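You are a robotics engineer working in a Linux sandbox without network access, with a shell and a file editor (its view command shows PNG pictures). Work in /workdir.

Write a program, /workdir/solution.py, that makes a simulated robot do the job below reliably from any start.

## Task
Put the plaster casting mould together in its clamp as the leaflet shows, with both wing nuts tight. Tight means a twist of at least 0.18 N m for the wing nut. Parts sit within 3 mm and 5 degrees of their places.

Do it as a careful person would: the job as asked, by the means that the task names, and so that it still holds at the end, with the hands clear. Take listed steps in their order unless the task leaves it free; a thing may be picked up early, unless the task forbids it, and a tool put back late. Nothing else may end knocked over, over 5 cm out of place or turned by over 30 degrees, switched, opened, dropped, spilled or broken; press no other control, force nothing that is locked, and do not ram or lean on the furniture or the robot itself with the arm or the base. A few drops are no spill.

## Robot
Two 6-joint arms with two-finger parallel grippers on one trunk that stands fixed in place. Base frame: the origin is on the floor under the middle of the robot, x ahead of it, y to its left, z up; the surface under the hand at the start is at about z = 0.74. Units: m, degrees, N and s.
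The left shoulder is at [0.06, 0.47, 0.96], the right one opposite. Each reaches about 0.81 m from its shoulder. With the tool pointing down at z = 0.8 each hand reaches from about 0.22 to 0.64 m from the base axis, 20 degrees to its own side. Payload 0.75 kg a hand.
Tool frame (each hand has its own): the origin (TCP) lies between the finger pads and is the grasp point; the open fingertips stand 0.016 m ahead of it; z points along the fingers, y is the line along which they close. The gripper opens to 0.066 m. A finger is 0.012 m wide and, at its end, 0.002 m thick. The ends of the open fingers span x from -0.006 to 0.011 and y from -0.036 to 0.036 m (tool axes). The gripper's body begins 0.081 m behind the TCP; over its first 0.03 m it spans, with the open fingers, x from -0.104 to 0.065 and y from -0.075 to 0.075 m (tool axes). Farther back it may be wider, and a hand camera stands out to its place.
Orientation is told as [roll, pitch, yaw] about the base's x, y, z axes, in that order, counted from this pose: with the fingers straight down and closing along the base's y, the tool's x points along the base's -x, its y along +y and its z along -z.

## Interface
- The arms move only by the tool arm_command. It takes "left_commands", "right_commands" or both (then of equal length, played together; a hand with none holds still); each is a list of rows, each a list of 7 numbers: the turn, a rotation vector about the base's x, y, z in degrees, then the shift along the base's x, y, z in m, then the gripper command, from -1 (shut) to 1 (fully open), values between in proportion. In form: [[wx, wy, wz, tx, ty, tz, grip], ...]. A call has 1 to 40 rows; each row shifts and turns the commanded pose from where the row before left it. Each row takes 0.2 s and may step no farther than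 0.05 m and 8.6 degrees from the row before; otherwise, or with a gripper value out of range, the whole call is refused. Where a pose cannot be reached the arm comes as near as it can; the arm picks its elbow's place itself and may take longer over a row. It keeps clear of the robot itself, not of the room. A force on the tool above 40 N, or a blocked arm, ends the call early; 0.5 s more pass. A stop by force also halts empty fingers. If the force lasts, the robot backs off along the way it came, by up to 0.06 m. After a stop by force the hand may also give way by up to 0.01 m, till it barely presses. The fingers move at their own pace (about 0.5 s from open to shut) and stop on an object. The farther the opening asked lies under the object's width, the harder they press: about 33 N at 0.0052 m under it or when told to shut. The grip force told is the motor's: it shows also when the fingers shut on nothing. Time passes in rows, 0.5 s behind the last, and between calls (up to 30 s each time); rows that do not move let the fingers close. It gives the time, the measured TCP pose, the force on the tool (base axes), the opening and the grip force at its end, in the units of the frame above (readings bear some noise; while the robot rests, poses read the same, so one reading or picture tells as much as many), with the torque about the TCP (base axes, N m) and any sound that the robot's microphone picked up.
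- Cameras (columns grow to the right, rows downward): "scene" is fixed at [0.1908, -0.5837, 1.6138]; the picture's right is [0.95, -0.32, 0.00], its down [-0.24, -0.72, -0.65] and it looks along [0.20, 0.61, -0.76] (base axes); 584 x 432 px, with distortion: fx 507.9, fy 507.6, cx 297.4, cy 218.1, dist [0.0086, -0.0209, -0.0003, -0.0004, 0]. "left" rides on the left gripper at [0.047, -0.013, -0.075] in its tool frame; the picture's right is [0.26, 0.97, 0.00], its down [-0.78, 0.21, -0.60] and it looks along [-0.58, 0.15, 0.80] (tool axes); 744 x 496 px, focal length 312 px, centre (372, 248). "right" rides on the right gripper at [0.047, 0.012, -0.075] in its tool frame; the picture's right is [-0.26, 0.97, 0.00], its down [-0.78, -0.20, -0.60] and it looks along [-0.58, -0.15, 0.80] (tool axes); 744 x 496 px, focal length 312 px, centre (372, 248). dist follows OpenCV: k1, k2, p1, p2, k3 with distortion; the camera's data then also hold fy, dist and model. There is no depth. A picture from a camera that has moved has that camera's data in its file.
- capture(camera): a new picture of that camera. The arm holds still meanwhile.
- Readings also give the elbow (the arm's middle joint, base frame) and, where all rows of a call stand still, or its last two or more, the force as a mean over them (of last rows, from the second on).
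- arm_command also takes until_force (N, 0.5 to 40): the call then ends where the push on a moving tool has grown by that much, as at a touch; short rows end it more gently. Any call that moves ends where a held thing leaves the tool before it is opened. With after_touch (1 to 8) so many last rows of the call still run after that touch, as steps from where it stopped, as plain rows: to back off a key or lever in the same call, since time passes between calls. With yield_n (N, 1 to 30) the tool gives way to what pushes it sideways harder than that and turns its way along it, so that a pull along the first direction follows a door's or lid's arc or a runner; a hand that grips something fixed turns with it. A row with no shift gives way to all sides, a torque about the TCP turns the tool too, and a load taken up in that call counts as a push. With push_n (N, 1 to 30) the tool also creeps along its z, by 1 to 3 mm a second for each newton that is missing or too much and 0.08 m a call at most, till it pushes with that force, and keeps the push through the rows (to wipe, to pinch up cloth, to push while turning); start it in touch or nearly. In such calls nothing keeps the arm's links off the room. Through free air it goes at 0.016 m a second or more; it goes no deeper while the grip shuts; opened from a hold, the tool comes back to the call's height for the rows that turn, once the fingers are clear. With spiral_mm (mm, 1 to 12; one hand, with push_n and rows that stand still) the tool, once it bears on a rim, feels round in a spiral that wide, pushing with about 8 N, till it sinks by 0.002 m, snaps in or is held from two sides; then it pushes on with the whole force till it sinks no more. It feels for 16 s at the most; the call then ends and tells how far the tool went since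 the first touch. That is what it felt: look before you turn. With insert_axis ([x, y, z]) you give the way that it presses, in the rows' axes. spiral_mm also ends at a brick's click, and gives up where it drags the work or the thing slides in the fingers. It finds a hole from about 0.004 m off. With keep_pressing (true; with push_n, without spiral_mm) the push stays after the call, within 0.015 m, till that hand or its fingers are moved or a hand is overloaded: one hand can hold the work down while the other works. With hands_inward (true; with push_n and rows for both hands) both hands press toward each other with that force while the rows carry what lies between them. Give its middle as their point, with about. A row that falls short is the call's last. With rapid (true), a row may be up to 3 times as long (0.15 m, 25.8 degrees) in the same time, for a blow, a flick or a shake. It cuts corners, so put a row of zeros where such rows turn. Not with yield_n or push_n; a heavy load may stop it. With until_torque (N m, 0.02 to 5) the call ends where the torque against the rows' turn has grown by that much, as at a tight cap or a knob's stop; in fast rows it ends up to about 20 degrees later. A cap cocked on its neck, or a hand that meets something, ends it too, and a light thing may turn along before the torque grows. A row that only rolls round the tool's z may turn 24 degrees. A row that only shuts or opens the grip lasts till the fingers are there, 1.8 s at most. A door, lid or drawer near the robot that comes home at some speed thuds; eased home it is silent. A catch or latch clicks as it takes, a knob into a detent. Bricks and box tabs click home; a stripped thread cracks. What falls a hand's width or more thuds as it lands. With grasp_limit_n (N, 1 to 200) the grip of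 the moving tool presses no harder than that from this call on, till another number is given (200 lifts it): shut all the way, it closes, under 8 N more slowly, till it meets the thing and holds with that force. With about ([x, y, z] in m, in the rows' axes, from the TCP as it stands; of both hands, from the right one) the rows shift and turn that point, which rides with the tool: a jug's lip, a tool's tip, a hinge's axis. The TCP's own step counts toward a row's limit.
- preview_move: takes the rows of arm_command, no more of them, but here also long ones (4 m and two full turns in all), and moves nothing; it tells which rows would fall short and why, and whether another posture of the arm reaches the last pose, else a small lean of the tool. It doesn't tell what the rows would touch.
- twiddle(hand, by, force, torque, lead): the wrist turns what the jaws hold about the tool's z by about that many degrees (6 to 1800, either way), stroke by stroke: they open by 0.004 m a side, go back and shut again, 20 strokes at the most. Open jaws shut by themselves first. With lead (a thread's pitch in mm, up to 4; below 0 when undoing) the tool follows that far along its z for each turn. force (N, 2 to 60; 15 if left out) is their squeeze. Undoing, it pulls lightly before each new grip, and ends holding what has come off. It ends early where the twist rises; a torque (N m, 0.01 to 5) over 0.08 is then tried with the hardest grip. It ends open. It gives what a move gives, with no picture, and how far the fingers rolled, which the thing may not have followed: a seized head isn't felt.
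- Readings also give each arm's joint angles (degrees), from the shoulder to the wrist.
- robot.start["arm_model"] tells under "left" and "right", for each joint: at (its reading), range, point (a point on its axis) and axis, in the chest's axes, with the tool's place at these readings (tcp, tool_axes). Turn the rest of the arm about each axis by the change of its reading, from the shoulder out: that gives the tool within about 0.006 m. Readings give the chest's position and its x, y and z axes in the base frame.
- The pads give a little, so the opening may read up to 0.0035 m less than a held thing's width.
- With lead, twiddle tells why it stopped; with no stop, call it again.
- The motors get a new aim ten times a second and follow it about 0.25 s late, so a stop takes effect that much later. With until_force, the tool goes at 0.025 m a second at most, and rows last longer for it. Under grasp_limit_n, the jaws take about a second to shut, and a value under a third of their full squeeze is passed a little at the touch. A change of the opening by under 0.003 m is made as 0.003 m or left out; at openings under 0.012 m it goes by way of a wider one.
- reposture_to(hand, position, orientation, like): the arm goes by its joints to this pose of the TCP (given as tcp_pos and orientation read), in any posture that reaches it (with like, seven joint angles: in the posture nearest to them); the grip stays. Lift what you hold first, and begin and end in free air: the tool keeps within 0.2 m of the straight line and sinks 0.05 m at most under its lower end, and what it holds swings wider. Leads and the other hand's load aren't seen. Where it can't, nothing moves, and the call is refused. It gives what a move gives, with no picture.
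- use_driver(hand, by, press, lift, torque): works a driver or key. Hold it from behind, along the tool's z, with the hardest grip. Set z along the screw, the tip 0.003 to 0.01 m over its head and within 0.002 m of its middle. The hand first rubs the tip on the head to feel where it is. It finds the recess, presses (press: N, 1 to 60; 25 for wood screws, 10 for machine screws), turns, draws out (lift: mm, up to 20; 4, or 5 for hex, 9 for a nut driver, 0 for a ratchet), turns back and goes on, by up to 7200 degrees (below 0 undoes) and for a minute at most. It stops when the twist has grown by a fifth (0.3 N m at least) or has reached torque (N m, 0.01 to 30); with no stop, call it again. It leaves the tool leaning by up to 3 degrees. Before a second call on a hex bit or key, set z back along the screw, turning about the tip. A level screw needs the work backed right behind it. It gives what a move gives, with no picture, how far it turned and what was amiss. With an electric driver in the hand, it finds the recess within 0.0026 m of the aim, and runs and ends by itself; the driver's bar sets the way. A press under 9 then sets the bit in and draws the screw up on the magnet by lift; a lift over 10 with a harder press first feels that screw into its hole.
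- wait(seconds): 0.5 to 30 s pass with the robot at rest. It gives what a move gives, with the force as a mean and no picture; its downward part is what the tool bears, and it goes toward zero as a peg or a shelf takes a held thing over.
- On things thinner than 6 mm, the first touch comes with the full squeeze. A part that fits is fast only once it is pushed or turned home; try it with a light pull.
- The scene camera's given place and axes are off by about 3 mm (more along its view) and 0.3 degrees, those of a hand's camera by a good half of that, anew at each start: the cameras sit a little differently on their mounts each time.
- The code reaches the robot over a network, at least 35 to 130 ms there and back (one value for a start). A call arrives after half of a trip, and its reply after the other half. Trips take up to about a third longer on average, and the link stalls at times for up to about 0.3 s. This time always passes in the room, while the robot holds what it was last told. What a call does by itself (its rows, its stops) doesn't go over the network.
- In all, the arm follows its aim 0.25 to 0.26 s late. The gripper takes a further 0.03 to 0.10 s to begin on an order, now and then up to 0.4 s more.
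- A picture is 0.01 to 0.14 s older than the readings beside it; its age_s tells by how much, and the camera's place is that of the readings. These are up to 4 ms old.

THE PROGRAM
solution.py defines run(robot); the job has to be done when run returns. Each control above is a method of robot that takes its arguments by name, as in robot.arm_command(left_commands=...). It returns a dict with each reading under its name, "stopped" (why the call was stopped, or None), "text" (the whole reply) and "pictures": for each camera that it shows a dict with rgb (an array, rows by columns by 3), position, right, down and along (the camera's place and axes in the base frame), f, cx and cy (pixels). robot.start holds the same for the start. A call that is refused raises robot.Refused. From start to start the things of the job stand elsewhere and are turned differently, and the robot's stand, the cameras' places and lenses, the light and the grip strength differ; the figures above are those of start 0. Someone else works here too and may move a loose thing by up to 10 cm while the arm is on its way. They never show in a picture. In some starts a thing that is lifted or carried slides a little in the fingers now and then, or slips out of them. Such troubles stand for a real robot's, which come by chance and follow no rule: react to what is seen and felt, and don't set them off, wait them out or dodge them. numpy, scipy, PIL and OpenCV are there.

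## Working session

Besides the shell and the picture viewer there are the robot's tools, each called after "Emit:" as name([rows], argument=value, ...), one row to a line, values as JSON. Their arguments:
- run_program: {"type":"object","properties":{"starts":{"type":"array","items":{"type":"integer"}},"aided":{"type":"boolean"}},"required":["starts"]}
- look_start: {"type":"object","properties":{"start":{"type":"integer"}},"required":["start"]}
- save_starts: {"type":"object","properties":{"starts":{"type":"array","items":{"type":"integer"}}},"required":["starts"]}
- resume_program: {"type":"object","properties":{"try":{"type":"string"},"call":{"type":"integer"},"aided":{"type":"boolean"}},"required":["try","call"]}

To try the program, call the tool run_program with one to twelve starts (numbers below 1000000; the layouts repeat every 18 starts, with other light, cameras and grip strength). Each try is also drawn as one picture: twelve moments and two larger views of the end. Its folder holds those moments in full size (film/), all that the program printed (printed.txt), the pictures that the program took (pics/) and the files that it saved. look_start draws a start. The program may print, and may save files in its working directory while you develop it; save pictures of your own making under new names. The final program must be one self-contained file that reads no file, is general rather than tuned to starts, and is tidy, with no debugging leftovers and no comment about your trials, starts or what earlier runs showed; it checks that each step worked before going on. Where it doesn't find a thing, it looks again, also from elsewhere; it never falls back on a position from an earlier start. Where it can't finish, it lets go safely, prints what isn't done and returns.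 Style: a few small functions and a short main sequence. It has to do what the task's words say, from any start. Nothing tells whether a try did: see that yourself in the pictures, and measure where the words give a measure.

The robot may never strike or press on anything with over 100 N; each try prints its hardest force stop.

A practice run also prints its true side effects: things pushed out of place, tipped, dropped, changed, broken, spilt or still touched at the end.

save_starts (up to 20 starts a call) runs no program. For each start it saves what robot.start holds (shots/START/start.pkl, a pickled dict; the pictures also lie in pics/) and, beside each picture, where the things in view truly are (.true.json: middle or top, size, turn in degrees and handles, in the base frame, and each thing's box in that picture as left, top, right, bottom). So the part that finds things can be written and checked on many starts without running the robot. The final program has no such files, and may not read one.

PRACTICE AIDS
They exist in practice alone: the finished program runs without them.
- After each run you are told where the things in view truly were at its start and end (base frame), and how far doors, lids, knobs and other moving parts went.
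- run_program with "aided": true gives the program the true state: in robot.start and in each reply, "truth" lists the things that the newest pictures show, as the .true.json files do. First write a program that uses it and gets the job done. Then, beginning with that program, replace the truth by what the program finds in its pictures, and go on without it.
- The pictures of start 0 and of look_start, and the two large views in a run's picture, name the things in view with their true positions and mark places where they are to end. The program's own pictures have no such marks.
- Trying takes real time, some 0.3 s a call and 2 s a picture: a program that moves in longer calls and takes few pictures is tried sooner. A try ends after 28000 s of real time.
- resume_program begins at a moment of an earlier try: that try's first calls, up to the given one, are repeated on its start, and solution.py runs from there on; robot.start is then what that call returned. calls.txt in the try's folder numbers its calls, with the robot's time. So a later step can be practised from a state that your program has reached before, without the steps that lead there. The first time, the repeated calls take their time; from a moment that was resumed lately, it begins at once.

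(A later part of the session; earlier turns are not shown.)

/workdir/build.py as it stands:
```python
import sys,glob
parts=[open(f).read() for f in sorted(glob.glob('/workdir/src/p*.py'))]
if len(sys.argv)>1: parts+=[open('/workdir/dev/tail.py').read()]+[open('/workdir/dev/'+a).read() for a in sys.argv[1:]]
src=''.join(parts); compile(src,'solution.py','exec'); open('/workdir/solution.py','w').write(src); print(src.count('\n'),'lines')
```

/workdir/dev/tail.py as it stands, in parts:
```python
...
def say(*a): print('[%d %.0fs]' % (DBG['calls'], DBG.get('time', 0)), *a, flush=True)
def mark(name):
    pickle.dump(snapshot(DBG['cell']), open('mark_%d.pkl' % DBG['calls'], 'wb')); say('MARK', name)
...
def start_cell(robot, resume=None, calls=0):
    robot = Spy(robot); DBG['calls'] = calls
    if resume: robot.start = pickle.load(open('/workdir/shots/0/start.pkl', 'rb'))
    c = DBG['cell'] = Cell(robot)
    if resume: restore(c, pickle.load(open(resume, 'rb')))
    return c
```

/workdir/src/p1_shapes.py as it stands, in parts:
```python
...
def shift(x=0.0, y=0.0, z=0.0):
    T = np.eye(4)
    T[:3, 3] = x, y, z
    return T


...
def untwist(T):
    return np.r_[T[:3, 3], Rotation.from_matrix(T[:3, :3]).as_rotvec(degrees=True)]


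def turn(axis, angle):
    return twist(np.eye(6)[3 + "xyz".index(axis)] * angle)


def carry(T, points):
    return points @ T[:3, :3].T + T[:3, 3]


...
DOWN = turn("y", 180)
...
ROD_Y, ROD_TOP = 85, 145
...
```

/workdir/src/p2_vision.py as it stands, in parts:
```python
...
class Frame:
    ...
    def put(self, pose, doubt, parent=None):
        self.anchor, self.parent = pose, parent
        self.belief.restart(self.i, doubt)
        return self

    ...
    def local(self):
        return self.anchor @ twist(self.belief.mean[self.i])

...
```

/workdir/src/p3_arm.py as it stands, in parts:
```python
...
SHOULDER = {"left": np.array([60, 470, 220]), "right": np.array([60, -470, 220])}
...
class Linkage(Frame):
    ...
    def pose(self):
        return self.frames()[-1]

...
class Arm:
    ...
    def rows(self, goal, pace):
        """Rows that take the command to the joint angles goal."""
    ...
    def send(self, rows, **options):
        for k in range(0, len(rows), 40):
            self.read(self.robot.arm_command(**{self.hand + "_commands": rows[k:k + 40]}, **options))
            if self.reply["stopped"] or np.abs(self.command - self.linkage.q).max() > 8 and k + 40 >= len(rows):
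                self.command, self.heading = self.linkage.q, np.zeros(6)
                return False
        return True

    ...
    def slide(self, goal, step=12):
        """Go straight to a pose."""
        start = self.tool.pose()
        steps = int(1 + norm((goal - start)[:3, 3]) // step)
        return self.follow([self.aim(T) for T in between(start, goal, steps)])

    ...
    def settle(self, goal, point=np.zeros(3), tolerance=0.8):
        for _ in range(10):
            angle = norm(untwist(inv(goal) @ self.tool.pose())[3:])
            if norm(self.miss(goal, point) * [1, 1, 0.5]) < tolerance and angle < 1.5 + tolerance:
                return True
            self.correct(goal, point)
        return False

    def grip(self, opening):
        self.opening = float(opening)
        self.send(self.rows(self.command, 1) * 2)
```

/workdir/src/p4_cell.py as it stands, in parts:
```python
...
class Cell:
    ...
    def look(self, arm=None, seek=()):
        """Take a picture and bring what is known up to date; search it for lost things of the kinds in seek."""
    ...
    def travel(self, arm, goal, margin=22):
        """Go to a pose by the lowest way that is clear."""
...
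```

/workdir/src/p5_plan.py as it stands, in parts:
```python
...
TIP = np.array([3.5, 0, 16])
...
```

```bash
cd /workdir; cat dev/tail.py dev/e3.py dev/lib.py dev/show.py dev/t1.py; cat runs/011_start0/printed.txt | head -80; cat runs/011_start0/calls.txt | tail -50
```

```text
# ======== development only
import pickle, time, os, sys, traceback
np.set_printoptions(linewidth=200, suppress=True, precision=1)
DBG = dict(n=0, calls=0, cell=None, t0=time.time(), truth=None)
def frames_of(c): return c.things + [f for a in c.arms for f in (a.linkage, a.tool, a.fingers, a.camera)] + [c.scene]
def snapshot(c):
    F = frames_of(c); ix = lambda f: None if f is None else F.index(f)
    enc = lambda v: ('frame', ix(v)) if isinstance(v, Frame) else v
    keep = lambda o, skip: {k: enc(v) for k, v in vars(o).items() if k not in skip}
    return dict(mean=c.belief.mean.copy(), cov=c.belief.cov.copy(), frames=[keep(f, ('belief', 'shape')) for f in F],
                arms=[keep(a, ('robot', 'reply')) for a in c.arms])
def restore(c, s):
    F = frames_of(c); dec = lambda v: F[v[1]] if isinstance(v, tuple) and len(v) == 2 and isinstance(v[0], str) and v[0] == 'frame' else v
    c.belief.mean, c.belief.cov = s['mean'].copy(), s['cov'].copy()
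    for o, d in list(zip(F, s['frames'])) + list(zip(c.arms, s['arms'])): vars(o).update({k: dec(v) for k, v in d.items()})
    for a in c.arms: a.fingers.shape = fingers(round(a.width, 1))
def say(*a): print('[%d %.0fs]' % (DBG['calls'], DBG.get('time', 0)), *a, flush=True)
def mark(name):
    pickle.dump(snapshot(DBG['cell']), open('mark_%d.pkl' % DBG['calls'], 'wb')); say('MARK', name)
class Spy:
    def __init__(s, r): s.r, s.start, s.Refused = r, r.start, getattr(r, 'Refused', Exception)
    def __getattr__(s, name):
        def call(**k):
            DBG['calls'] += 1; out = getattr(s.r, name)(**k)
            if 'time_s' in out: DBG['time'] = out['time_s']
            if out.get('truth'): DBG['truth'] = out['truth']
            if name == 'capture': DBG['pic'] = out['pictures'][k['camera']]
            else:
                if out.get('stopped'): say('STOPPED', out['stopped'])
                for l in out['text'].split('\n'):
                    if any(w in l.lower() for w in ('sound', 'short', 'heard')): say('TEXT', l[:200])
            return out
        return call
_look = Cell.look
def look_dbg(self, arm=None, seek=()):
    before = snapshot(self); t = time.process_time()
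    pre = arm and arm.camera.pose()
    view = _look(self, arm, seek); DBG['n'] += 1
    pickle.dump(dict(pic=DBG['pic'], before=before, after=snapshot(self), hand=arm and arm.hand, seek=list(seek), truth=DBG['truth']), open('look_%03d.pkl' % DBG['n'], 'wb'))
    say('look', DBG['n'], arm.hand if arm else 'scene', ' '.join('%s%s' % (t.kind[:2], '?' if t.lost else '') + ('%.0f' % (t.score * 100) if t.score is not None else '') for t in self.things if t.score is not None or t.lost),
        '' if not arm else 'jump %s' % untwist(inv(pre) @ arm.camera.pose()), '%.1fs' % (time.process_time() - t))
    return view
Cell.look = look_dbg
def start_cell(robot, resume=None, calls=0):
    robot = Spy(robot); DBG['calls'] = calls
    if resume: robot.start = pickle.load(open('/workdir/shots/0/start.pkl', 'rb'))
    c = DBG['cell'] = Cell(robot)
    if resume: restore(c, pickle.load(open(resume, 'rb')))
    return c
def state(a,tag=''):
    r=a.reply; say(tag,'tip',carry(a.tool.pose(),TIP),'w %.1f'%a.width,'lag',(a.command-a.linkage.q).round(2),'F',r[a.hand+'_contact_force'],'T',r[a.hand+'_torque'])
def run(robot):
    c=start_cell(robot,'/workdir/runs/009_start0/mark_18.pkl',18)
    nut=c.things[-1]; rod=lambda:c.clamp.pose()@shift(0,-ROD_Y,ROD_TOP)
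    yaws=range(0,360,15)
    cost,a,G,end=next(transfers(c,nut,nut.pose(),[rod()@turn('z',y) for y in yaws],15)); spin=inv(rod())@end
    say(cost,a.hand,untwist(G),a.aim(end@G))
    say('pick',pick(c,a,nut,G)); state(a); c.look(a); say('in hand',untwist(G@nut.local()))
    goal=lambda z:rod()@spin@shift(z=z)@inv(nut.local())
    c.travel(a,goal(20)); c.look(a); say('in hand',untwist(G@nut.local()))
    for z in (8,2.5):
        a.slide(goal(z)); a.settle(goal(z),nut.local()[:3,3],0.7); c.look(a); say('nut vs rod',untwist(inv(rod()@spin)@nut.pose()),'in hand',untwist(G@nut.local()))
    a.settle(goal(2),nut.local()[:3,3],0.6); mark('above')
    say('nut vs rod',untwist(inv(rod()@spin)@nut.pose()))
    for k in range(6):
        a.follow([a.linkage.q+[0,0.3,0,0,0,0]]); state(a); say('nut vs rod',untwist(inv(rod()@spin)@nut.pose()))
    c.look(a); say('nut vs rod',untwist(inv(rod()@spin)@nut.pose()),'in hand',untwist(G@nut.local())); mark('down')
import sys,os,glob,pickle,json,time
os.environ.setdefault('OMP_NUM_THREADS','1'); os.environ.setdefault('OPENBLAS_NUM_THREADS','1')
for f in sorted(glob.glob('/workdir/src/p*.py')): exec(compile(open(f).read(),f,'exec'))
np.set_printoptions(linewidth=200,suppress=True,precision=2)
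sys.path.insert(0,'/workdir')
from mont import mont
def draw(view,z=1,things=None):
    im=cv2.resize(np.ascontiguousarray(view.rgb[:,:,::-1]).astype(np.uint8),None,fx=z,fy=z,interpolation=cv2.INTER_CUBIC)
    for t in things or view.known():
        o=Outline(view,t,2000); off,sure=o.match(1.5)
        for p,a,b in zip(o.pixels,off,sure): cv2.circle(im,tuple(((p+.5)*z-.5).round().astype(int)),1 if z>1 else 0,(255,0,0) if abs(a)<1.5 and b>.15 else (0,0,255),-1)
    return im
def truths(s):
    out={}
    for f in sorted(glob.glob(f'/workdir/shots/{s}/pics/*.true.json')):
        for x in json.load(open(f))['things']: out[(x['name'],tuple(x['centre']))]=x
    return [(x['name'].split()[-1],x['centre'][0]*1000,x['centre'][1]*1000,x['yaw']) for x in out.values()]
exec(compile(open('/workdir/dev/tail.py').read(),'tail.py','exec'))
def rundir(r): return glob.glob('/workdir/runs/%03d_*'%int(r))[0]
class Replay:
    def __init__(s): s.start=pickle.load(open('/workdir/shots/0/start.pkl','rb')); s.pic=None
    def capture(s,camera): return {'pictures':{camera:s.pic}}
def load(r,n,when='after'):
    d=pickle.load(open(rundir(r)+'/look_%03d.pkl'%n,'rb')); R=Replay(); R.pic=d['pic']; c=Cell(R); restore(c,d[when])
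    arm={a.hand:a for a in c.arms}.get(d['hand'])
    v=View(d['pic'],arm.camera if arm else c.scene,c.things+([arm.fingers] if arm else []))
    return c,arm,v,d
from lib import *
# show.py run n,n,n [cols] [zoom x0 y0 x1 y1] [raw]
a=sys.argv[1:]; raw='raw' in a; a=[x for x in a if x!='raw']; ims=[]
for n in a[1].split(','):
    r,n=n.split(':') if ':' in n else (a[0],n)
    c,arm,v,d=load(r,int(n)); z=int(a[3]) if len(a)>3 else 1
    im=cv2.resize(np.ascontiguousarray(v.rgb[:,:,::-1]).astype(np.uint8),None,fx=z,fy=z,interpolation=cv2.INTER_CUBIC) if raw else draw(v,z)
    im=cv2.copyMakeBorder(im,0,496*z-im.shape[0],0,744*z-im.shape[1],0)
    if len(a)>4: x0,y0,x1,y1=[int(k)*z for k in a[4:8]]; im=im[y0:y1,x0:x1].copy()
    cv2.putText(im,'%s:%s'%(r,n),(5,im.shape[0]-8),0,0.7,(255,0,255),2); ims.append(im)
mont(ims,int(a[2]) if len(a)>2 else 2)
from lib import *
ims=[]
for s in map(int,sys.argv[1:]):
    st=pickle.load(open(f'/workdir/shots/{s}/start.pkl','rb')); pic=st['pictures']['scene']; B=Belief()
    cam=Frame(B).put(camera_pose(pic),loose(3,.3))
    things=[Thing(B,k) for k in 'clamp leaflet collar foot bar side side side side nut nut'.split()]
    v=View(pic,cam,things); tr=truths(s); out=[]
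    for kind in 'clamp leaflet collar foot bar side nut'.split():
        t0=time.time(); ts=[t for t in things if t.kind==kind]; search(v,ts); o=kind
        for t in ts:
            if t.anchor is not None:
                m=t.middle(); e=min([np.hypot(m[0]-x,m[1]-y) for k,x,y,_ in tr if k==t.kind],default=0)
                o+=' %.2f/%.0f'%(agreement(v,t) or 0,e)
            else: o+=' --'
        out.append(o+' %.1fs'%(time.time()-t0))
    print(s,' | '.join(out),flush=True); ims.append(draw(v))
mont(ims,3)
[18 0s] 0.5713021420038438 right [  0.7   0.   24.3   0.  170.    0. ] [ 42.1  41.9  55.5   0.6  72.8 -16. ]
[20 56s] look 1 right cl76 le74 si100 nu91 jump [ 1.2  1.   2.8  0.  -0.2  0.1] 0.5s
[23 59s] look 2 right cl75 le74 si98 nu89 jump [ 0.  -1.7 -0.8  0.  -0.1  0.1] 0.5s
[26 63s] pick True
[26 63s]  tip [ 356.3 -149.3   31.6] w 38.4 lag [-0.1 -0.1 -1.5 -0.5  0.2  0.5] F [-2.2, 0.1, -3.6] T [0.04, -0.05, -0.03]
[27 63s] look 3 right cl83 le74 si99 nu81 jump [-0.1  0.  -0.   0.1  0.   0. ] 0.5s
[27 63s] in hand [ 1.  -0.6  0.4 -0.  -0.2 -0. ]
[29 68s] look 4 right cl94 le74 si95 si96 nu74 jump [ 0.7 -1.4 -0.8 -0.3 -0.1  0.1] 0.6s
[29 68s] in hand [ 1.2 -0.7  0.3 -0.5 -0.5 -0.3]
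[41 77s] look 5 right cl98 le74 si91 si95 nu78 jump [-0.3 -0.6  0.1  0.1 -0.  -0. ] 0.5s
[41 77s] nut vs rod [-1.3  0.1  2.6  0.4  0.5 -0.5] in hand [ 1.2 -0.7  0.3 -0.7 -0.5 -0.5]
[44 79s] look 6 right cl96 le74 si89 si96 nu76 jump [-0.2 -0.9 -0.3  0.  -0.1  0. ] 0.5s
[44 79s] nut vs rod [-0.5  0.2  2.8  0.1 -0.3 -0. ] in hand [ 1.2 -0.7  0.3 -0.6 -0.5 -0.4]
[54 87s] MARK above
[54 87s] nut vs rod [-1.4  2.4  1.7  0.8  0.4 -0.1]
[55 88s]  tip [480.2 -85.6 153. ] w 38.4 lag [ 0.6 -0.2  0.  -1.4 -1.1  0.8] F [-6.0, -4.8, -1.5] T [0.06, -0.11, 0.03]
[55 88s] nut vs rod [-0.8  2.3  0.4  0.8  0.2 -0.1]
[56 89s]  tip [480.8 -84.8 153.4] w 38.4 lag [ 0.6  0.2 -0.1 -1.4 -0.8  0.8] F [2.2, 1.3, 2.0] T [-0.07, 0.08, 0.08]
[56 89s] nut vs rod [ 0.1  2.1  0.8  0.7 -0.1 -0.2]
[57 89s]  tip [481.  -84.7 153.2] w 38.4 lag [ 0.6  0.4  0.2 -1.3 -1.   0.7] F [-6.7, -6.2, 0.7] T [0.11, -0.07, 0.09]
[57 89s] nut vs rod [ 0.4  2.   0.5  0.6  0.  -0.2]
[58 90s]  tip [481.  -84.8 153.1] w 38.4 lag [ 0.6  0.6  0.3 -1.3 -1.1  0.8] F [-4.2, -3.7, 5.4] T [-0.05, 0.12, 0.08]
[58 90s] nut vs rod [ 0.2  2.   0.4  0.6  0.1 -0.1]
[59 91s]  tip [481.  -84.7 153.1] w 38.4 lag [ 0.6  0.8  0.5 -1.2 -1.3  0.8] F [-7.6, -8.5, 7.1] T [-0.03, -0.07, 0.03]
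[59 91s] nut vs rod [ 0.3  2.   0.4  0.6  0.2 -0. ]
[60 92s]  tip [481.7 -84.2 152.9] w 38.4 lag [ 0.6  0.9  0.7 -1.3 -1.3  0.7] F [-7.6, -7.2, 7.6] T [0.04, 0.0, 0.07]
[60 92s] nut vs rod [ 1.1  1.7  0.2  0.6  0.1 -0.1]
[61 92s] look 7 right cl97 le74 si87 si96 nu74 jump [ 0.  -1.2 -1.2  0.2 -0.  -0.2] 0.5s
[61 92s] nut vs rod [-0.9  2.1 -0.   0.3  0.4 -0.1] in hand [ 1.2 -0.7  0.3 -0.8 -0.4 -0.5]
[61 92s] MARK down
12 40.3 s capture
13 43.2 s arm_command
14 43.3 s capture
15 48.0 s arm_command
16 48.1 s capture
17 52.9 s arm_command
18 53.0 s capture
19 56.4 s arm_command
20 56.5 s capture
21 58.1 s arm_command
22 58.9 s arm_command
23 58.9 s capture
24 60.3 s arm_command
25 61.5 s arm_command
26 62.6 s arm_command
27 62.7 s capture
28 67.9 s arm_command
29 67.9 s capture
30 69.3 s arm_command
31 70.0 s arm_command
32 70.8 s arm_command
33 71.5 s arm_command
34 72.3 s arm_command
35 73.0 s arm_command
36 73.8 s arm_command
37 74.5 s arm_command
38 75.3 s arm_command
39 76.0 s arm_command
40 76.8 s arm_command
41 76.8 s capture
42 78.1 s arm_command
43 78.8 s arm_command
44 78.9 s capture
45 80.1 s arm_command
46 80.8 s arm_command
47 81.6 s arm_command
48 82.3 s arm_command
49 83.1 s arm_command
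50 83.8 s arm_command
51 84.6 s arm_command
52 85.3 s arm_command
53 86.1 s arm_command
54 86.9 s arm_command
55 87.8 s arm_command
56 88.6 s arm_command
57 89.3 s arm_command
58 90.1 s arm_command
59 90.8 s arm_command
60 91.8 s arm_command
61 91.8 s capture
```

View /workdir/start0/pics/000_scene.png

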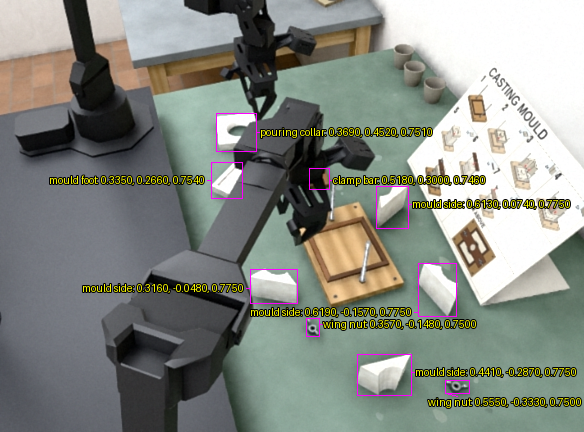

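```bash
cd /workdir; cat > dev/e4.py <<'EOF'
def state(a,tag=''):
    r=a.reply; say(tag,'tip',carry(a.tool.pose(),TIP),'w %.1f'%a.width,'q7 %.1f'%a.linkage.q[5],'lag',(a.command-a.linkage.q).round(2),'F',r[a.hand+'_contact_force'],'T',r[a.hand+'_torque'])
def run(robot):
    c=start_cell(robot,'/workdir/runs/011_start0/mark_61.pkl',61)
    a=c.arms[1]; nut=a.load; rod=lambda:c.clamp.pose()@shift(0,-ROD_Y,ROD_TOP)
    rel=lambda:say('   nut vs rod',(inv(rod())@nut.pose())[:3,3],'axis',nut.pose()[:2,2]*57,'in hand',untwist(nut.local()@DOWN))
    rel()
    a.send(a.rows(a.command,1)*2,push_n=6,spiral_mm=4); print(a.reply['text']); state(a); a.command=a.linkage.q; rel()
    c.look(a); rel(); mark('spiral')
    for k in range(4):
        a.send(a.rows(a.command+[0,0,0,0,0,42],1),push_n=4); state(a); rel()
    print(a.reply['text'])
    c.look(a); rel(); mark('turned')
    a.grip(56); state(a); c.look(a); rel(); mark('open')
EOF
python build.py e4.py
```

```text
1017 lines
```

Emit:
resume_program(try="011_start0", call=61, aided=true)

```text
start 0: the program ran to its end; ended at 105 s after 9 calls; force stops 0; side effects: none; picture: runs/012_start0/film.png
truly, at the start (base frame, m): mould foot middle [0.335, 0.266, 0.754], turned 130.0 degrees; mould side middle [0.441, -0.287, 0.775], turned 176.0 degrees; mould side middle [0.316, -0.048, 0.775], turned -31.0 degrees; mould side middle [0.613, 0.074, 0.775], turned 25.0 degrees; mould side middle [0.619, -0.157, 0.775], turned -78.0 degrees; pouring collar middle [0.369, 0.452, 0.751], turned 80.0 degrees; clamp bar middle [0.518, 0.3, 0.746], turned 78.0 degrees; wing nut middle [0.555, -0.333, 0.75], turned -33.0 degrees; wing nut middle [0.357, -0.148, 0.75], turned 101.0 degrees
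truly, at the end (base frame, m): mould foot middle [0.335, 0.266, 0.754], turned 130.0 degrees; mould side middle [0.441, -0.287, 0.775], turned 176.0 degrees; mould side middle [0.316, -0.048, 0.775], turned -31.0 degrees; mould side middle [0.613, 0.074, 0.775], turned 25.0 degrees; mould side middle [0.619, -0.157, 0.775], turned -78.0 degrees; pouring collar middle [0.369, 0.452, 0.751], turned 80.0 degrees; clamp bar middle [0.518, 0.3, 0.746], turned 78.0 degrees; wing nut middle [0.555, -0.333, 0.75], turned -33.0 degrees; wing nut middle [0.485, -0.085, 0.887], turned -17.0 degrees; leaflet middle [0.806, -0.007, 0.873], turned -97.0 degrees
0.9  9.6  0.4]
[63 99s] look 1 right cl96 le74 si85 si93 nu71 jump [ 0.2 -1.  -0.4  0.  -0.2 -0.1] 0.5s
[63 99s]    nut vs rod [ 0.   0.  -7.5] axis [-0.1  0.3] in hand [ 5.2 -1.  22.9  1.6  8.5  0.1]
[63 99s] MARK spiral
[64 100s]  tip [484.1 -83.7 144.6] w 38.4 q7 25.9 lag [-0.2 -0.2  0.4  1.4 -0.5 -0.1] F [-5.7, -7.2, 0.0] T [-0.3, -0.1, 0.09]
[64 100s]    nut vs rod [-0.3  0.9 -7.4] axis [ 4.  -2.4] in hand [ 5.2 -1.  22.9  1.6  8.5  0.1]
[65 102s]  tip [484.2 -83.8 144. ] w 38.4 q7 68.0 lag [-0.2 -1.   1.8  2.  -2.2 -0.2] F [-11.7, -12.6, 5.1] T [0.14, -0.13, 0.11]
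[65 102s]    nut vs rod [-0.9  1.9 -7.9] axis [ 5.5 -7.3] in hand [ 5.2 -1.  22.9  1.6  8.5  0.1]
[66 102s]  tip [484.2 -84.1 142.8] w 38.4 q7 109.9 lag [-0.2 -2.4  4.2  2.1 -5.2 -0.1] F [-17.2, -17.2, 4.6] T [0.12, -0.34, 0.17]
[66 102s]    nut vs rod [-0.8  2.8 -9. ] axis [  3.5 -11.1] in hand [ 5.2 -1.  22.9  1.6  8.5  0.1]
[67 103s]  tip [483.9 -82.8 138.9] w 36.5 q7 151.2 lag [-0.  -3.6  5.8  0.8 -6.9  0.6] F [-16.4, -14.7, 0.7] T [-0.02, -0.28, 0.14]
[67 103s]    nut vs rod [ -0.1   4.8 -12.8] axis [ -0.5 -12.8] in hand [ 5.2 -1.  22.9  1.6  8.5  0.1]
time_s: 103.4
left_tcp_pos: [0.172, 0.2442, 1.0957]
left_orientation: [0.6, -1.9, -64.8]
left_contact_force: [1.5, 0.5, -0.2]
left_torque: [-0.03, -0.05, -0.06]
left_gripper_width: 0.0661
left_grasp_force: 0.0
left_joint angles: [64.1, -21.1, 0.0, 104.6, -0.6, 94.7, -0.8]
left_elbow: [0.0369, 0.5169, 1.261]
right_tcp_pos: [0.4843, -0.0847, 0.8912]
right_orientation: [1.0, 2.8, -109.1]
right_contact_force: [-16.4, -14.7, 0.7]
right_torque: [-0.02, -0.28, 0.14]
right_gripper_width: 0.0365
right_grasp_force: 32.9
right_joint angles: [42.1, 48.3, 0.0, 46.3, 0.5, 82.4, 151.2]
right_elbow: [0.2559, -0.2929, 1.1149]
right joints allow a turn about the tool's z of: [20.0, -320.0]
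chest position: [-0.0003, -0.0002, 0.96]
chest axes: [[1.0, 0.0, 0.0003], [0.0, 1.0, 0.0002], [-0.0003, -0.0002, 1.0]]
[68 103s] look 2 right cl97 le74 si95 si100 si90 nu81 jump [ 1.1  0.2  0.3 -0.2 -0.1  0.1] 0.6s
[68 103s]    nut vs rod [-0.2 -0.7 -9.9] axis [-0.  -1.8] in hand [ 0.8 -0.5 19.7 -1.1 -2.2  0.9]
[68 103s] MARK turned
[69 105s]  tip [486.4 -78.9 137.7] w 55.5 q7 152.0 lag [-0.  -3.9  6.   0.6 -5.4 -0.2] F [-9.8, -8.9, -1.2] T [0.07, 0.01, 0.02]
[70 105s] look 3 right cl96 le74 si100 si99 si91 nu81 jump [ 2.  -0.3 -0.   0.3 -0.1  0.2] 0.5s
[70 105s]    nut vs rod [ 0.2 -0.5 -7.6] axis [ 0.3 -0.1] in hand [-4.2 -2.7 15.3 -0.8 -5.3  0.4]
[70 105s] MARK open
```

```bash
cd /workdir; head -30 runs/012_start0/printed.txt; cd dev; python show.py 12 1,2,3 2 2 200 120 560 420 raw
```

```text
[61 0s]    nut vs rod [-2.3  0.3 -0. ] axis [0.5 0.2] in hand [ 3.7 -0.7 23.7  0.9  9.6  0.4]
[62 99s] STOPPED stopped in row 2 (right hand): it sank and bears again, or is held from two sides; the commanded pose is now the measured one
time_s: 99.0
left_tcp_pos: [0.172, 0.2442, 1.0957]
left_orientation: [0.6, -1.9, -64.8]
left_contact_force: [0.6, -0.6, 0.0]
left_mean force: [0.62, -0.62, 0.06]
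left_torque: [-0.05, 0.02, -0.06]
left_gripper_width: 0.0661
left_grasp_force: 0.0
left_joint angles: [64.1, -21.1, 0.0, 104.6, -0.6, 94.7, -0.8]
left_elbow: [0.0369, 0.5169, 1.261]
right_tcp_pos: [0.4861, -0.0795, 0.8978]
right_orientation: [-0.9, -7.7, 58.1]
right_contact_force: [1.0, 3.0, 2.6]
right_mean force: [-3.66, -3.99, 7.93]
right_torque: [0.06, -0.01, -0.02]
right_gripper_width: 0.0384
right_grasp_force: 32.8
right_joint angles: [42.1, 44.7, 0.0, 52.2, 1.3, 75.5, -16.2]
right_elbow: [0.2482, -0.3, 1.131]
right joints allow a turn about the tool's z of: [190.0, -150.0]
the right tool went since the first touch: [0.0032, 0.0014, -0.0081]
chest position: [-0.0001, -0.0, 0.96]
chest axes: [[1.0, 0.0, 0.0001], [0.0, 1.0, 0.0], [-0.0001, 0.0, 1.0]]
stopped in row 2 (right hand): it sank and bears again, or is held from two sides; the commanded pose is now the measured one
[62 99s]  tip [483.9 -83.4 144.9] w 38.4 q7 -16.2 lag [0. 0. 0. 0. 0. 0.] F [1.0, 3.0, 2.6] T [0.06, -0.01, -0.02]
[62 99s]    nut vs rod [ 1.2  2.4 -7.8] axis [1.2 0.7] in hand [ 3.7 -0.7 23.7  0.9  9.6  0.4]
[63 99s] look 1 right cl96 le74 si85 si93 nu71 jump [ 0.2 -1.  -0.4  0.  -0.2 -0.1] 0.5s
[63 99s]    nut vs rod [ 0.   0.  -7.5] axis [-0.1  0.3] in hand [ 5.2 -1.  22.9  1.6  8.5  0.1]
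```

View /tmp/a.png

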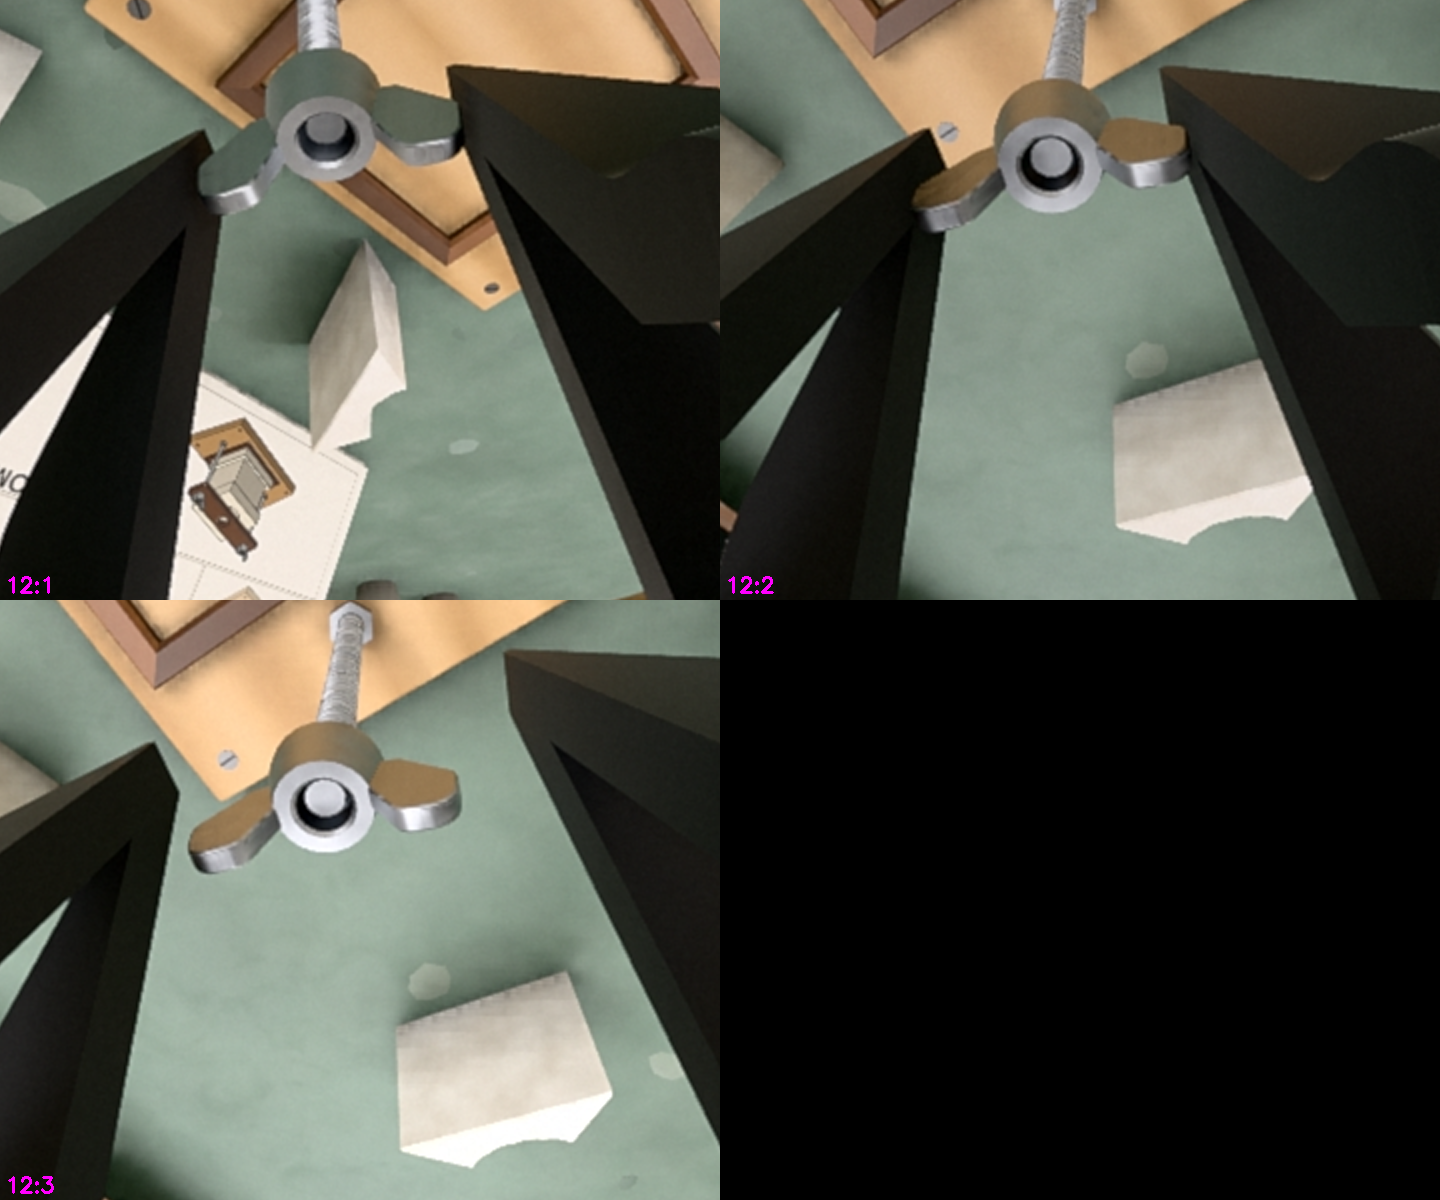

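```bash
cd /workdir; cat > dev/e5.py <<'EOF'
def state(a,tag=''):
    r=a.reply; T=a.tool.pose(); say(tag,'tip',carry(T,TIP),'w %.1f'%a.width,'q7 %.1f'%a.linkage.q[5],'lag',(a.command-a.linkage.q).round(2),'F',r[a.hand+'_contact_force'],'Tz %.2f'%(T[:3,2]@r[a.hand+'_torque']))
def run(robot):
    c=start_cell(robot,'/workdir/runs/012_start0/mark_63.pkl',63)
    a=c.arms[1]; nut=a.load; rod=lambda:c.clamp.pose()@shift(0,-ROD_Y,ROD_TOP)
    def rel():
        L=nut.local(); say('   nut z %.2f yaw %.0f'%(L[2,3]-ROD_TOP,np.degrees(np.arctan2(L[1,0],L[0,0]))%180),nut.score)
    a.grip(54); a.load=None
    L=inv(c.clamp.pose())@nut.pose(); nut.put(shift(0,-ROD_Y,L[2,3])@turn('z',np.degrees(np.arctan2(L[1,0],L[0,0]))),np.array([.2,.2,1,.3,.3,10]),c.clamp)
    c.look(a); rel()
    a.slide(shift(z=25)@a.tool.pose())
    away=rod()[:3,3]-SHOULDER['right']; az=np.degrees(np.arctan2(away[1],away[0]))
    hub=np.array([0,0,16.])
    def pose(z,roll,tilt=30): return shift(*nut.pose()[:3,3])@shift(z=z)@turn('z',az)@turn('y',-tilt)@DOWN@turn('z',roll)@shift(*-hub)
    c.travel(a,pose(35,0)); c.look(a); rel()
    a.slide(pose(12,0)); a.settle(pose(12,0),hub,1.2); c.look(a); rel(); a.settle(pose(12,0),hub,1.2); state(a)
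    mark('spanner')
    def roll(to,opening,**k):
        a.opening=opening; g=a.command.copy(); g[5]=to; return a.rows(g,1)
    for k in range(6):
        # angle of wings in tool frame
        w=inv(a.tool.pose())[:3,:3]@nut.pose()[:3,1]; ahead=np.degrees(np.arctan2(-w[0],w[1]))
        wing=a.linkage.q[5]+ahead; first=(wing-75+165)%180-165
        a.send(roll(first,52)); a.grip(26); state(a,'closed')
        a.send(roll(first+140,26)); state(a,'mid')
        end=min(165,first+50+180); a.send(roll(end,26)); state(a,'end')
        nut.put(nut.local()@turn('z',-(end-first-50))@shift(z=-0.6),np.array([.2,.2,1,.3,.3,15]),c.clamp)
        a.grip(52); c.look(a); rel()
    mark('done')
EOF
python build.py e5.py
```

```text
1032 lines
```

Emit:
resume_program(try="012_start0", call=63, aided=true)

```text
start 0: the program ran to its end; ended at 163 s after 47 calls; force stops 0; side effects: none; picture: runs/013_start0/film.png
truly, at the start (base frame, m): mould foot middle [0.335, 0.266, 0.754], turned 130.0 degrees; mould side middle [0.441, -0.287, 0.775], turned 176.0 degrees; mould side middle [0.316, -0.048, 0.775], turned -31.0 degrees; mould side middle [0.613, 0.074, 0.775], turned 25.0 degrees; mould side middle [0.619, -0.157, 0.775], turned -78.0 degrees; pouring collar middle [0.369, 0.452, 0.751], turned 80.0 degrees; clamp bar middle [0.518, 0.3, 0.746], turned 78.0 degrees; wing nut middle [0.555, -0.333, 0.75], turned -33.0 degrees; wing nut middle [0.357, -0.148, 0.75], turned 101.0 degrees
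truly, at the end (base frame, m): mould foot middle [0.335, 0.266, 0.754], turned 130.0 degrees; mould side middle [0.441, -0.287, 0.775], turned 176.0 degrees; mould side middle [0.316, -0.048, 0.775], turned -31.0 degrees; mould side middle [0.613, 0.074, 0.775], turned 25.0 degrees; mould side middle [0.619, -0.157, 0.775], turned -78.0 degrees; pouring collar middle [0.369, 0.452, 0.751], turned 80.0 degrees; clamp bar middle [0.518, 0.3, 0.746], turned 78.0 degrees; wing nut middle [0.555, -0.333, 0.75], turned -33.0 degrees; wing nut middle [0.485, -0.085, 0.884], turned 148.0 degrees; leaflet middle [0.806, -0.007, 0.873], turned -97.0 degrees
losed tip [480.5 -86.3 150.2] w 25.8 q7 -78.7 lag [ 0.3 -0.7  0.3 -3.4 -1.5  3.4] F [-2.3, -2.7, -2.2] Tz -0.05
[83 125s] mid tip [482.9 -91.9 154.2] w 25.8 q7 67.7 lag [-0.2 -0.3  0.7  3.7 -2.3 -3.1] F [-3.4, -5.3, -1.7] Tz -0.09
[84 126s] end tip [482.  -84.7 160.9] w 25.8 q7 154.7 lag [-0.1 -0.8  3.   0.7 -5.7 -0.1] F [-5.5, -5.6, -0.8] Tz -0.13
[86 127s] look 5 right cl93 le74 si100 si98 si85 nu63 jump [ 2.3 -0.8 -0.4  0.1 -0.   0.1] 0.6s
[86 127s]    nut z -9.50 yaw 42 0.62675625
[88 132s] closed tip [480.1 -86.4 149.8] w 25.8 q7 -72.9 lag [ 0.2 -0.7  0.3 -2.9 -1.2  2.6] F [2.3, 2.4, -2.1] Tz 0.10
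[89 134s] mid tip [482.3 -91.5 153.5] w 25.8 q7 72.3 lag [-0.1 -0.4  0.6  3.6 -2.3 -2.6] F [-3.1, -5.7, -0.8] Tz -0.07
[90 135s] end tip [481.6 -84.6 160.5] w 25.8 q7 158.6 lag [-0.  -0.7  2.7  0.1 -5.4  1.1] F [-5.2, -6.1, 0.1] Tz -0.10
[92 136s] look 6 right cl90 le74 si98 si98 nu61 jump [ 1.9 -0.8 -0.3  0.2 -0.1  0. ] 0.5s
[92 136s]    nut z -10.46 yaw 43 0.6138818
[94 141s] closed tip [480.6 -87.6 149.9] w 25.8 q7 -73.9 lag [ 0.3 -0.8  0.4 -2.8 -1.5  2.5] F [-2.0, -1.2, -2.8] Tz 0.05
[95 143s] mid tip [482.1 -90.9 153.4] w 25.8 q7 71.3 lag [-0.2 -0.5  0.9  3.5 -2.6 -2.6] F [-3.5, -5.0, -1.0] Tz -0.05
[96 144s] end tip [482.  -85.3 160.6] w 25.8 q7 158.6 lag [-0.1 -0.7  2.8  0.7 -5.6  0. ] F [-4.2, -4.5, 0.3] Tz -0.08
[98 145s] look 7 right cl92 le74 si98 si99 nu65 jump [ 1.5 -0.5 -0.3  0.3  0.   0. ] 0.6s
[98 145s]    nut z -11.65 yaw 52 0.6499415
[100 150s] closed tip [480.1 -85.9 151.4] w 25.8 q7 -81.7 lag [ 0.1 -0.7  0.4 -3.  -1.4  2.9] F [-2.3, -1.8, -1.8] Tz 0.03
[101 152s] mid tip [481.9 -89.8 155. ] w 25.8 q7 63.3 lag [-0.2 -0.2  0.6  3.1 -1.8 -2.1] F [-2.8, -5.6, -1.1] Tz -0.09
[102 153s] end tip [481.5 -84.9 160.2] w 25.8 q7 151.1 lag [-0.1 -0.8  2.8  0.6 -5.5  0.1] F [-6.0, -5.9, 0.5] Tz -0.10
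[104 154s] look 8 right cl95 le74 si99 si96 nu97 nu66 jump [ 1.6 -0.5  0.1  0.2  0.1  0.1] 0.7s
[104 154s]    nut z -12.23 yaw 53 0.6601315
[106 159s] closed tip [481.5 -85.3 152. ] w 25.8 q7 -82.6 lag [ 0.3 -0.7  0.6 -3.3 -1.4  3.1] F [1.2, 2.4, -1.9] Tz 0.06
[107 161s] mid tip [482.8 -90.6 152.5] w 25.8 q7 62.6 lag [-0.1 -0.5  0.5  3.2 -1.5 -2.2] F [0.4, -1.5, -1.7] Tz -0.08
[108 162s] end tip [482.1 -85.3 160.1] w 25.8 q7 150.5 lag [-0.1 -0.7  2.6  0.9 -5.2 -0.1] F [-4.2, -4.9, -0.1] Tz -0.10
[110 163s] look 9 right cl95 le74 si100 si97 nu98 nu66 jump [ 1.9 -0.2 -0.2  0.2 -0.   0. ] 0.6s
[110 163s]    nut z -12.34 yaw 58 0.6628958
[110 163s] MARK done
```

```bash
cd /workdir; head -24 runs/013_start0/printed.txt; ls runs/013_start0; cd dev; python show.py 13 3,4,5,9 2 2 200 100 560 400
```

```text
[65 100s] look 1 right cl97 le74 si85 si90 nu83 jump [-0.6 -0.6 -0.6  0.1 -0.1 -0. ] 0.5s
[65 100s]    nut z -6.81 yaw 60 0.83394915
[68 105s] look 2 right cl94 le74 ba69 si96 si93 nu71 jump [ 0.1 -0.3 -0.3  0.  -0.1  0.2] 0.7s
[68 105s]    nut z -6.75 yaw 60 0.70570004
[72 108s] look 3 right cl87 le74 si95 si92 nu69 jump [-0.  -1.2 -0.3 -0.  -0.1  0. ] 0.6s
[72 108s]    nut z -6.82 yaw 60 0.6948007
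[74 111s]  tip [481.5 -86.8 148.6] w 53.6 q7 4.4 lag [-0.2 -0.8 -0.   0.8 -0.1 -0.9] F [2.1, 2.6, -2.9] Tz 0.05
[74 111s] MARK spanner
[76 113s] closed tip [483.  -86.2 152.6] w 25.5 q7 -88.7 lag [ 0.4 -0.7  0.7 -3.4 -1.8  3.3] F [-2.2, -1.5, -1.9] Tz 0.07
[77 115s] mid tip [482.1 -88.3 152.8] w 25.5 q7 56.5 lag [-0.3 -0.5  0.4  3.  -1.4 -1.9] F [-1.9, -4.4, -1.6] Tz -0.10
[78 117s] end tip [482.  -85.3 158.6] w 25.8 q7 144.6 lag [-0.1 -0.9  2.7  1.  -5.7 -0. ] F [-8.1, -7.4, -1.4] Tz -0.16
[80 118s] look 4 right cl95 le74 si98 si96 nu92 nu71 jump [ 1.5  0.3  0.6 -0.1 -0.2 -0.1] 0.6s
[80 118s]    nut z -7.89 yaw 48 0.7075041
[82 123s] closed tip [480.5 -86.3 150.2] w 25.8 q7 -78.7 lag [ 0.3 -0.7  0.3 -3.4 -1.5  3.4] F [-2.3, -2.7, -2.2] Tz -0.05
[83 125s] mid tip [482.9 -91.9 154.2] w 25.8 q7 67.7 lag [-0.2 -0.3  0.7  3.7 -2.3 -3.1] F [-3.4, -5.3, -1.7] Tz -0.09
[84 126s] end tip [482.  -84.7 160.9] w 25.8 q7 154.7 lag [-0.1 -0.8  3.   0.7 -5.7 -0.1] F [-5.5, -5.6, -0.8] Tz -0.13
[86 127s] look 5 right cl93 le74 si100 si98 si85 nu63 jump [ 2.3 -0.8 -0.4  0.1 -0.   0.1] 0.6s
[86 127s]    nut z -9.50 yaw 42 0.62675625
[88 132s] closed tip [480.1 -86.4 149.8] w 25.8 q7 -72.9 lag [ 0.2 -0.7  0.3 -2.9 -1.2  2.6] F [2.3, 2.4, -2.1] Tz 0.10
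[89 134s] mid tip [482.3 -91.5 153.5] w 25.8 q7 72.3 lag [-0.1 -0.4  0.6  3.6 -2.3 -2.6] F [-3.1, -5.7, -0.8] Tz -0.07
[90 135s] end tip [481.6 -84.6 160.5] w 25.8 q7 158.6 lag [-0.  -0.7  2.7  0.1 -5.4  1.1] F [-5.2, -6.1, 0.1] Tz -0.10
[92 136s] look 6 right cl90 le74 si98 si98 nu61 jump [ 1.9 -0.8 -0.3  0.2 -0.1  0. ] 0.5s
[92 136s]    nut z -10.46 yaw 43 0.6138818
[94 141s] closed tip [480.6 -87.6 149.9] w 25.8 q7 -73.9 lag [ 0.3 -0.8  0.4 -2.8 -1.5  2.5] F [-2.0, -1.2, -2.8] Tz 0.05
calls.txt
film
film.png
look_001.pkl
look_002.pkl
look_003.pkl
look_004.pkl
look_005.pkl
look_006.pkl
look_007.pkl
look_008.pkl
look_009.pkl
mark_110.pkl
mark_74.pkl
pics
printed.txt
solution.py
```

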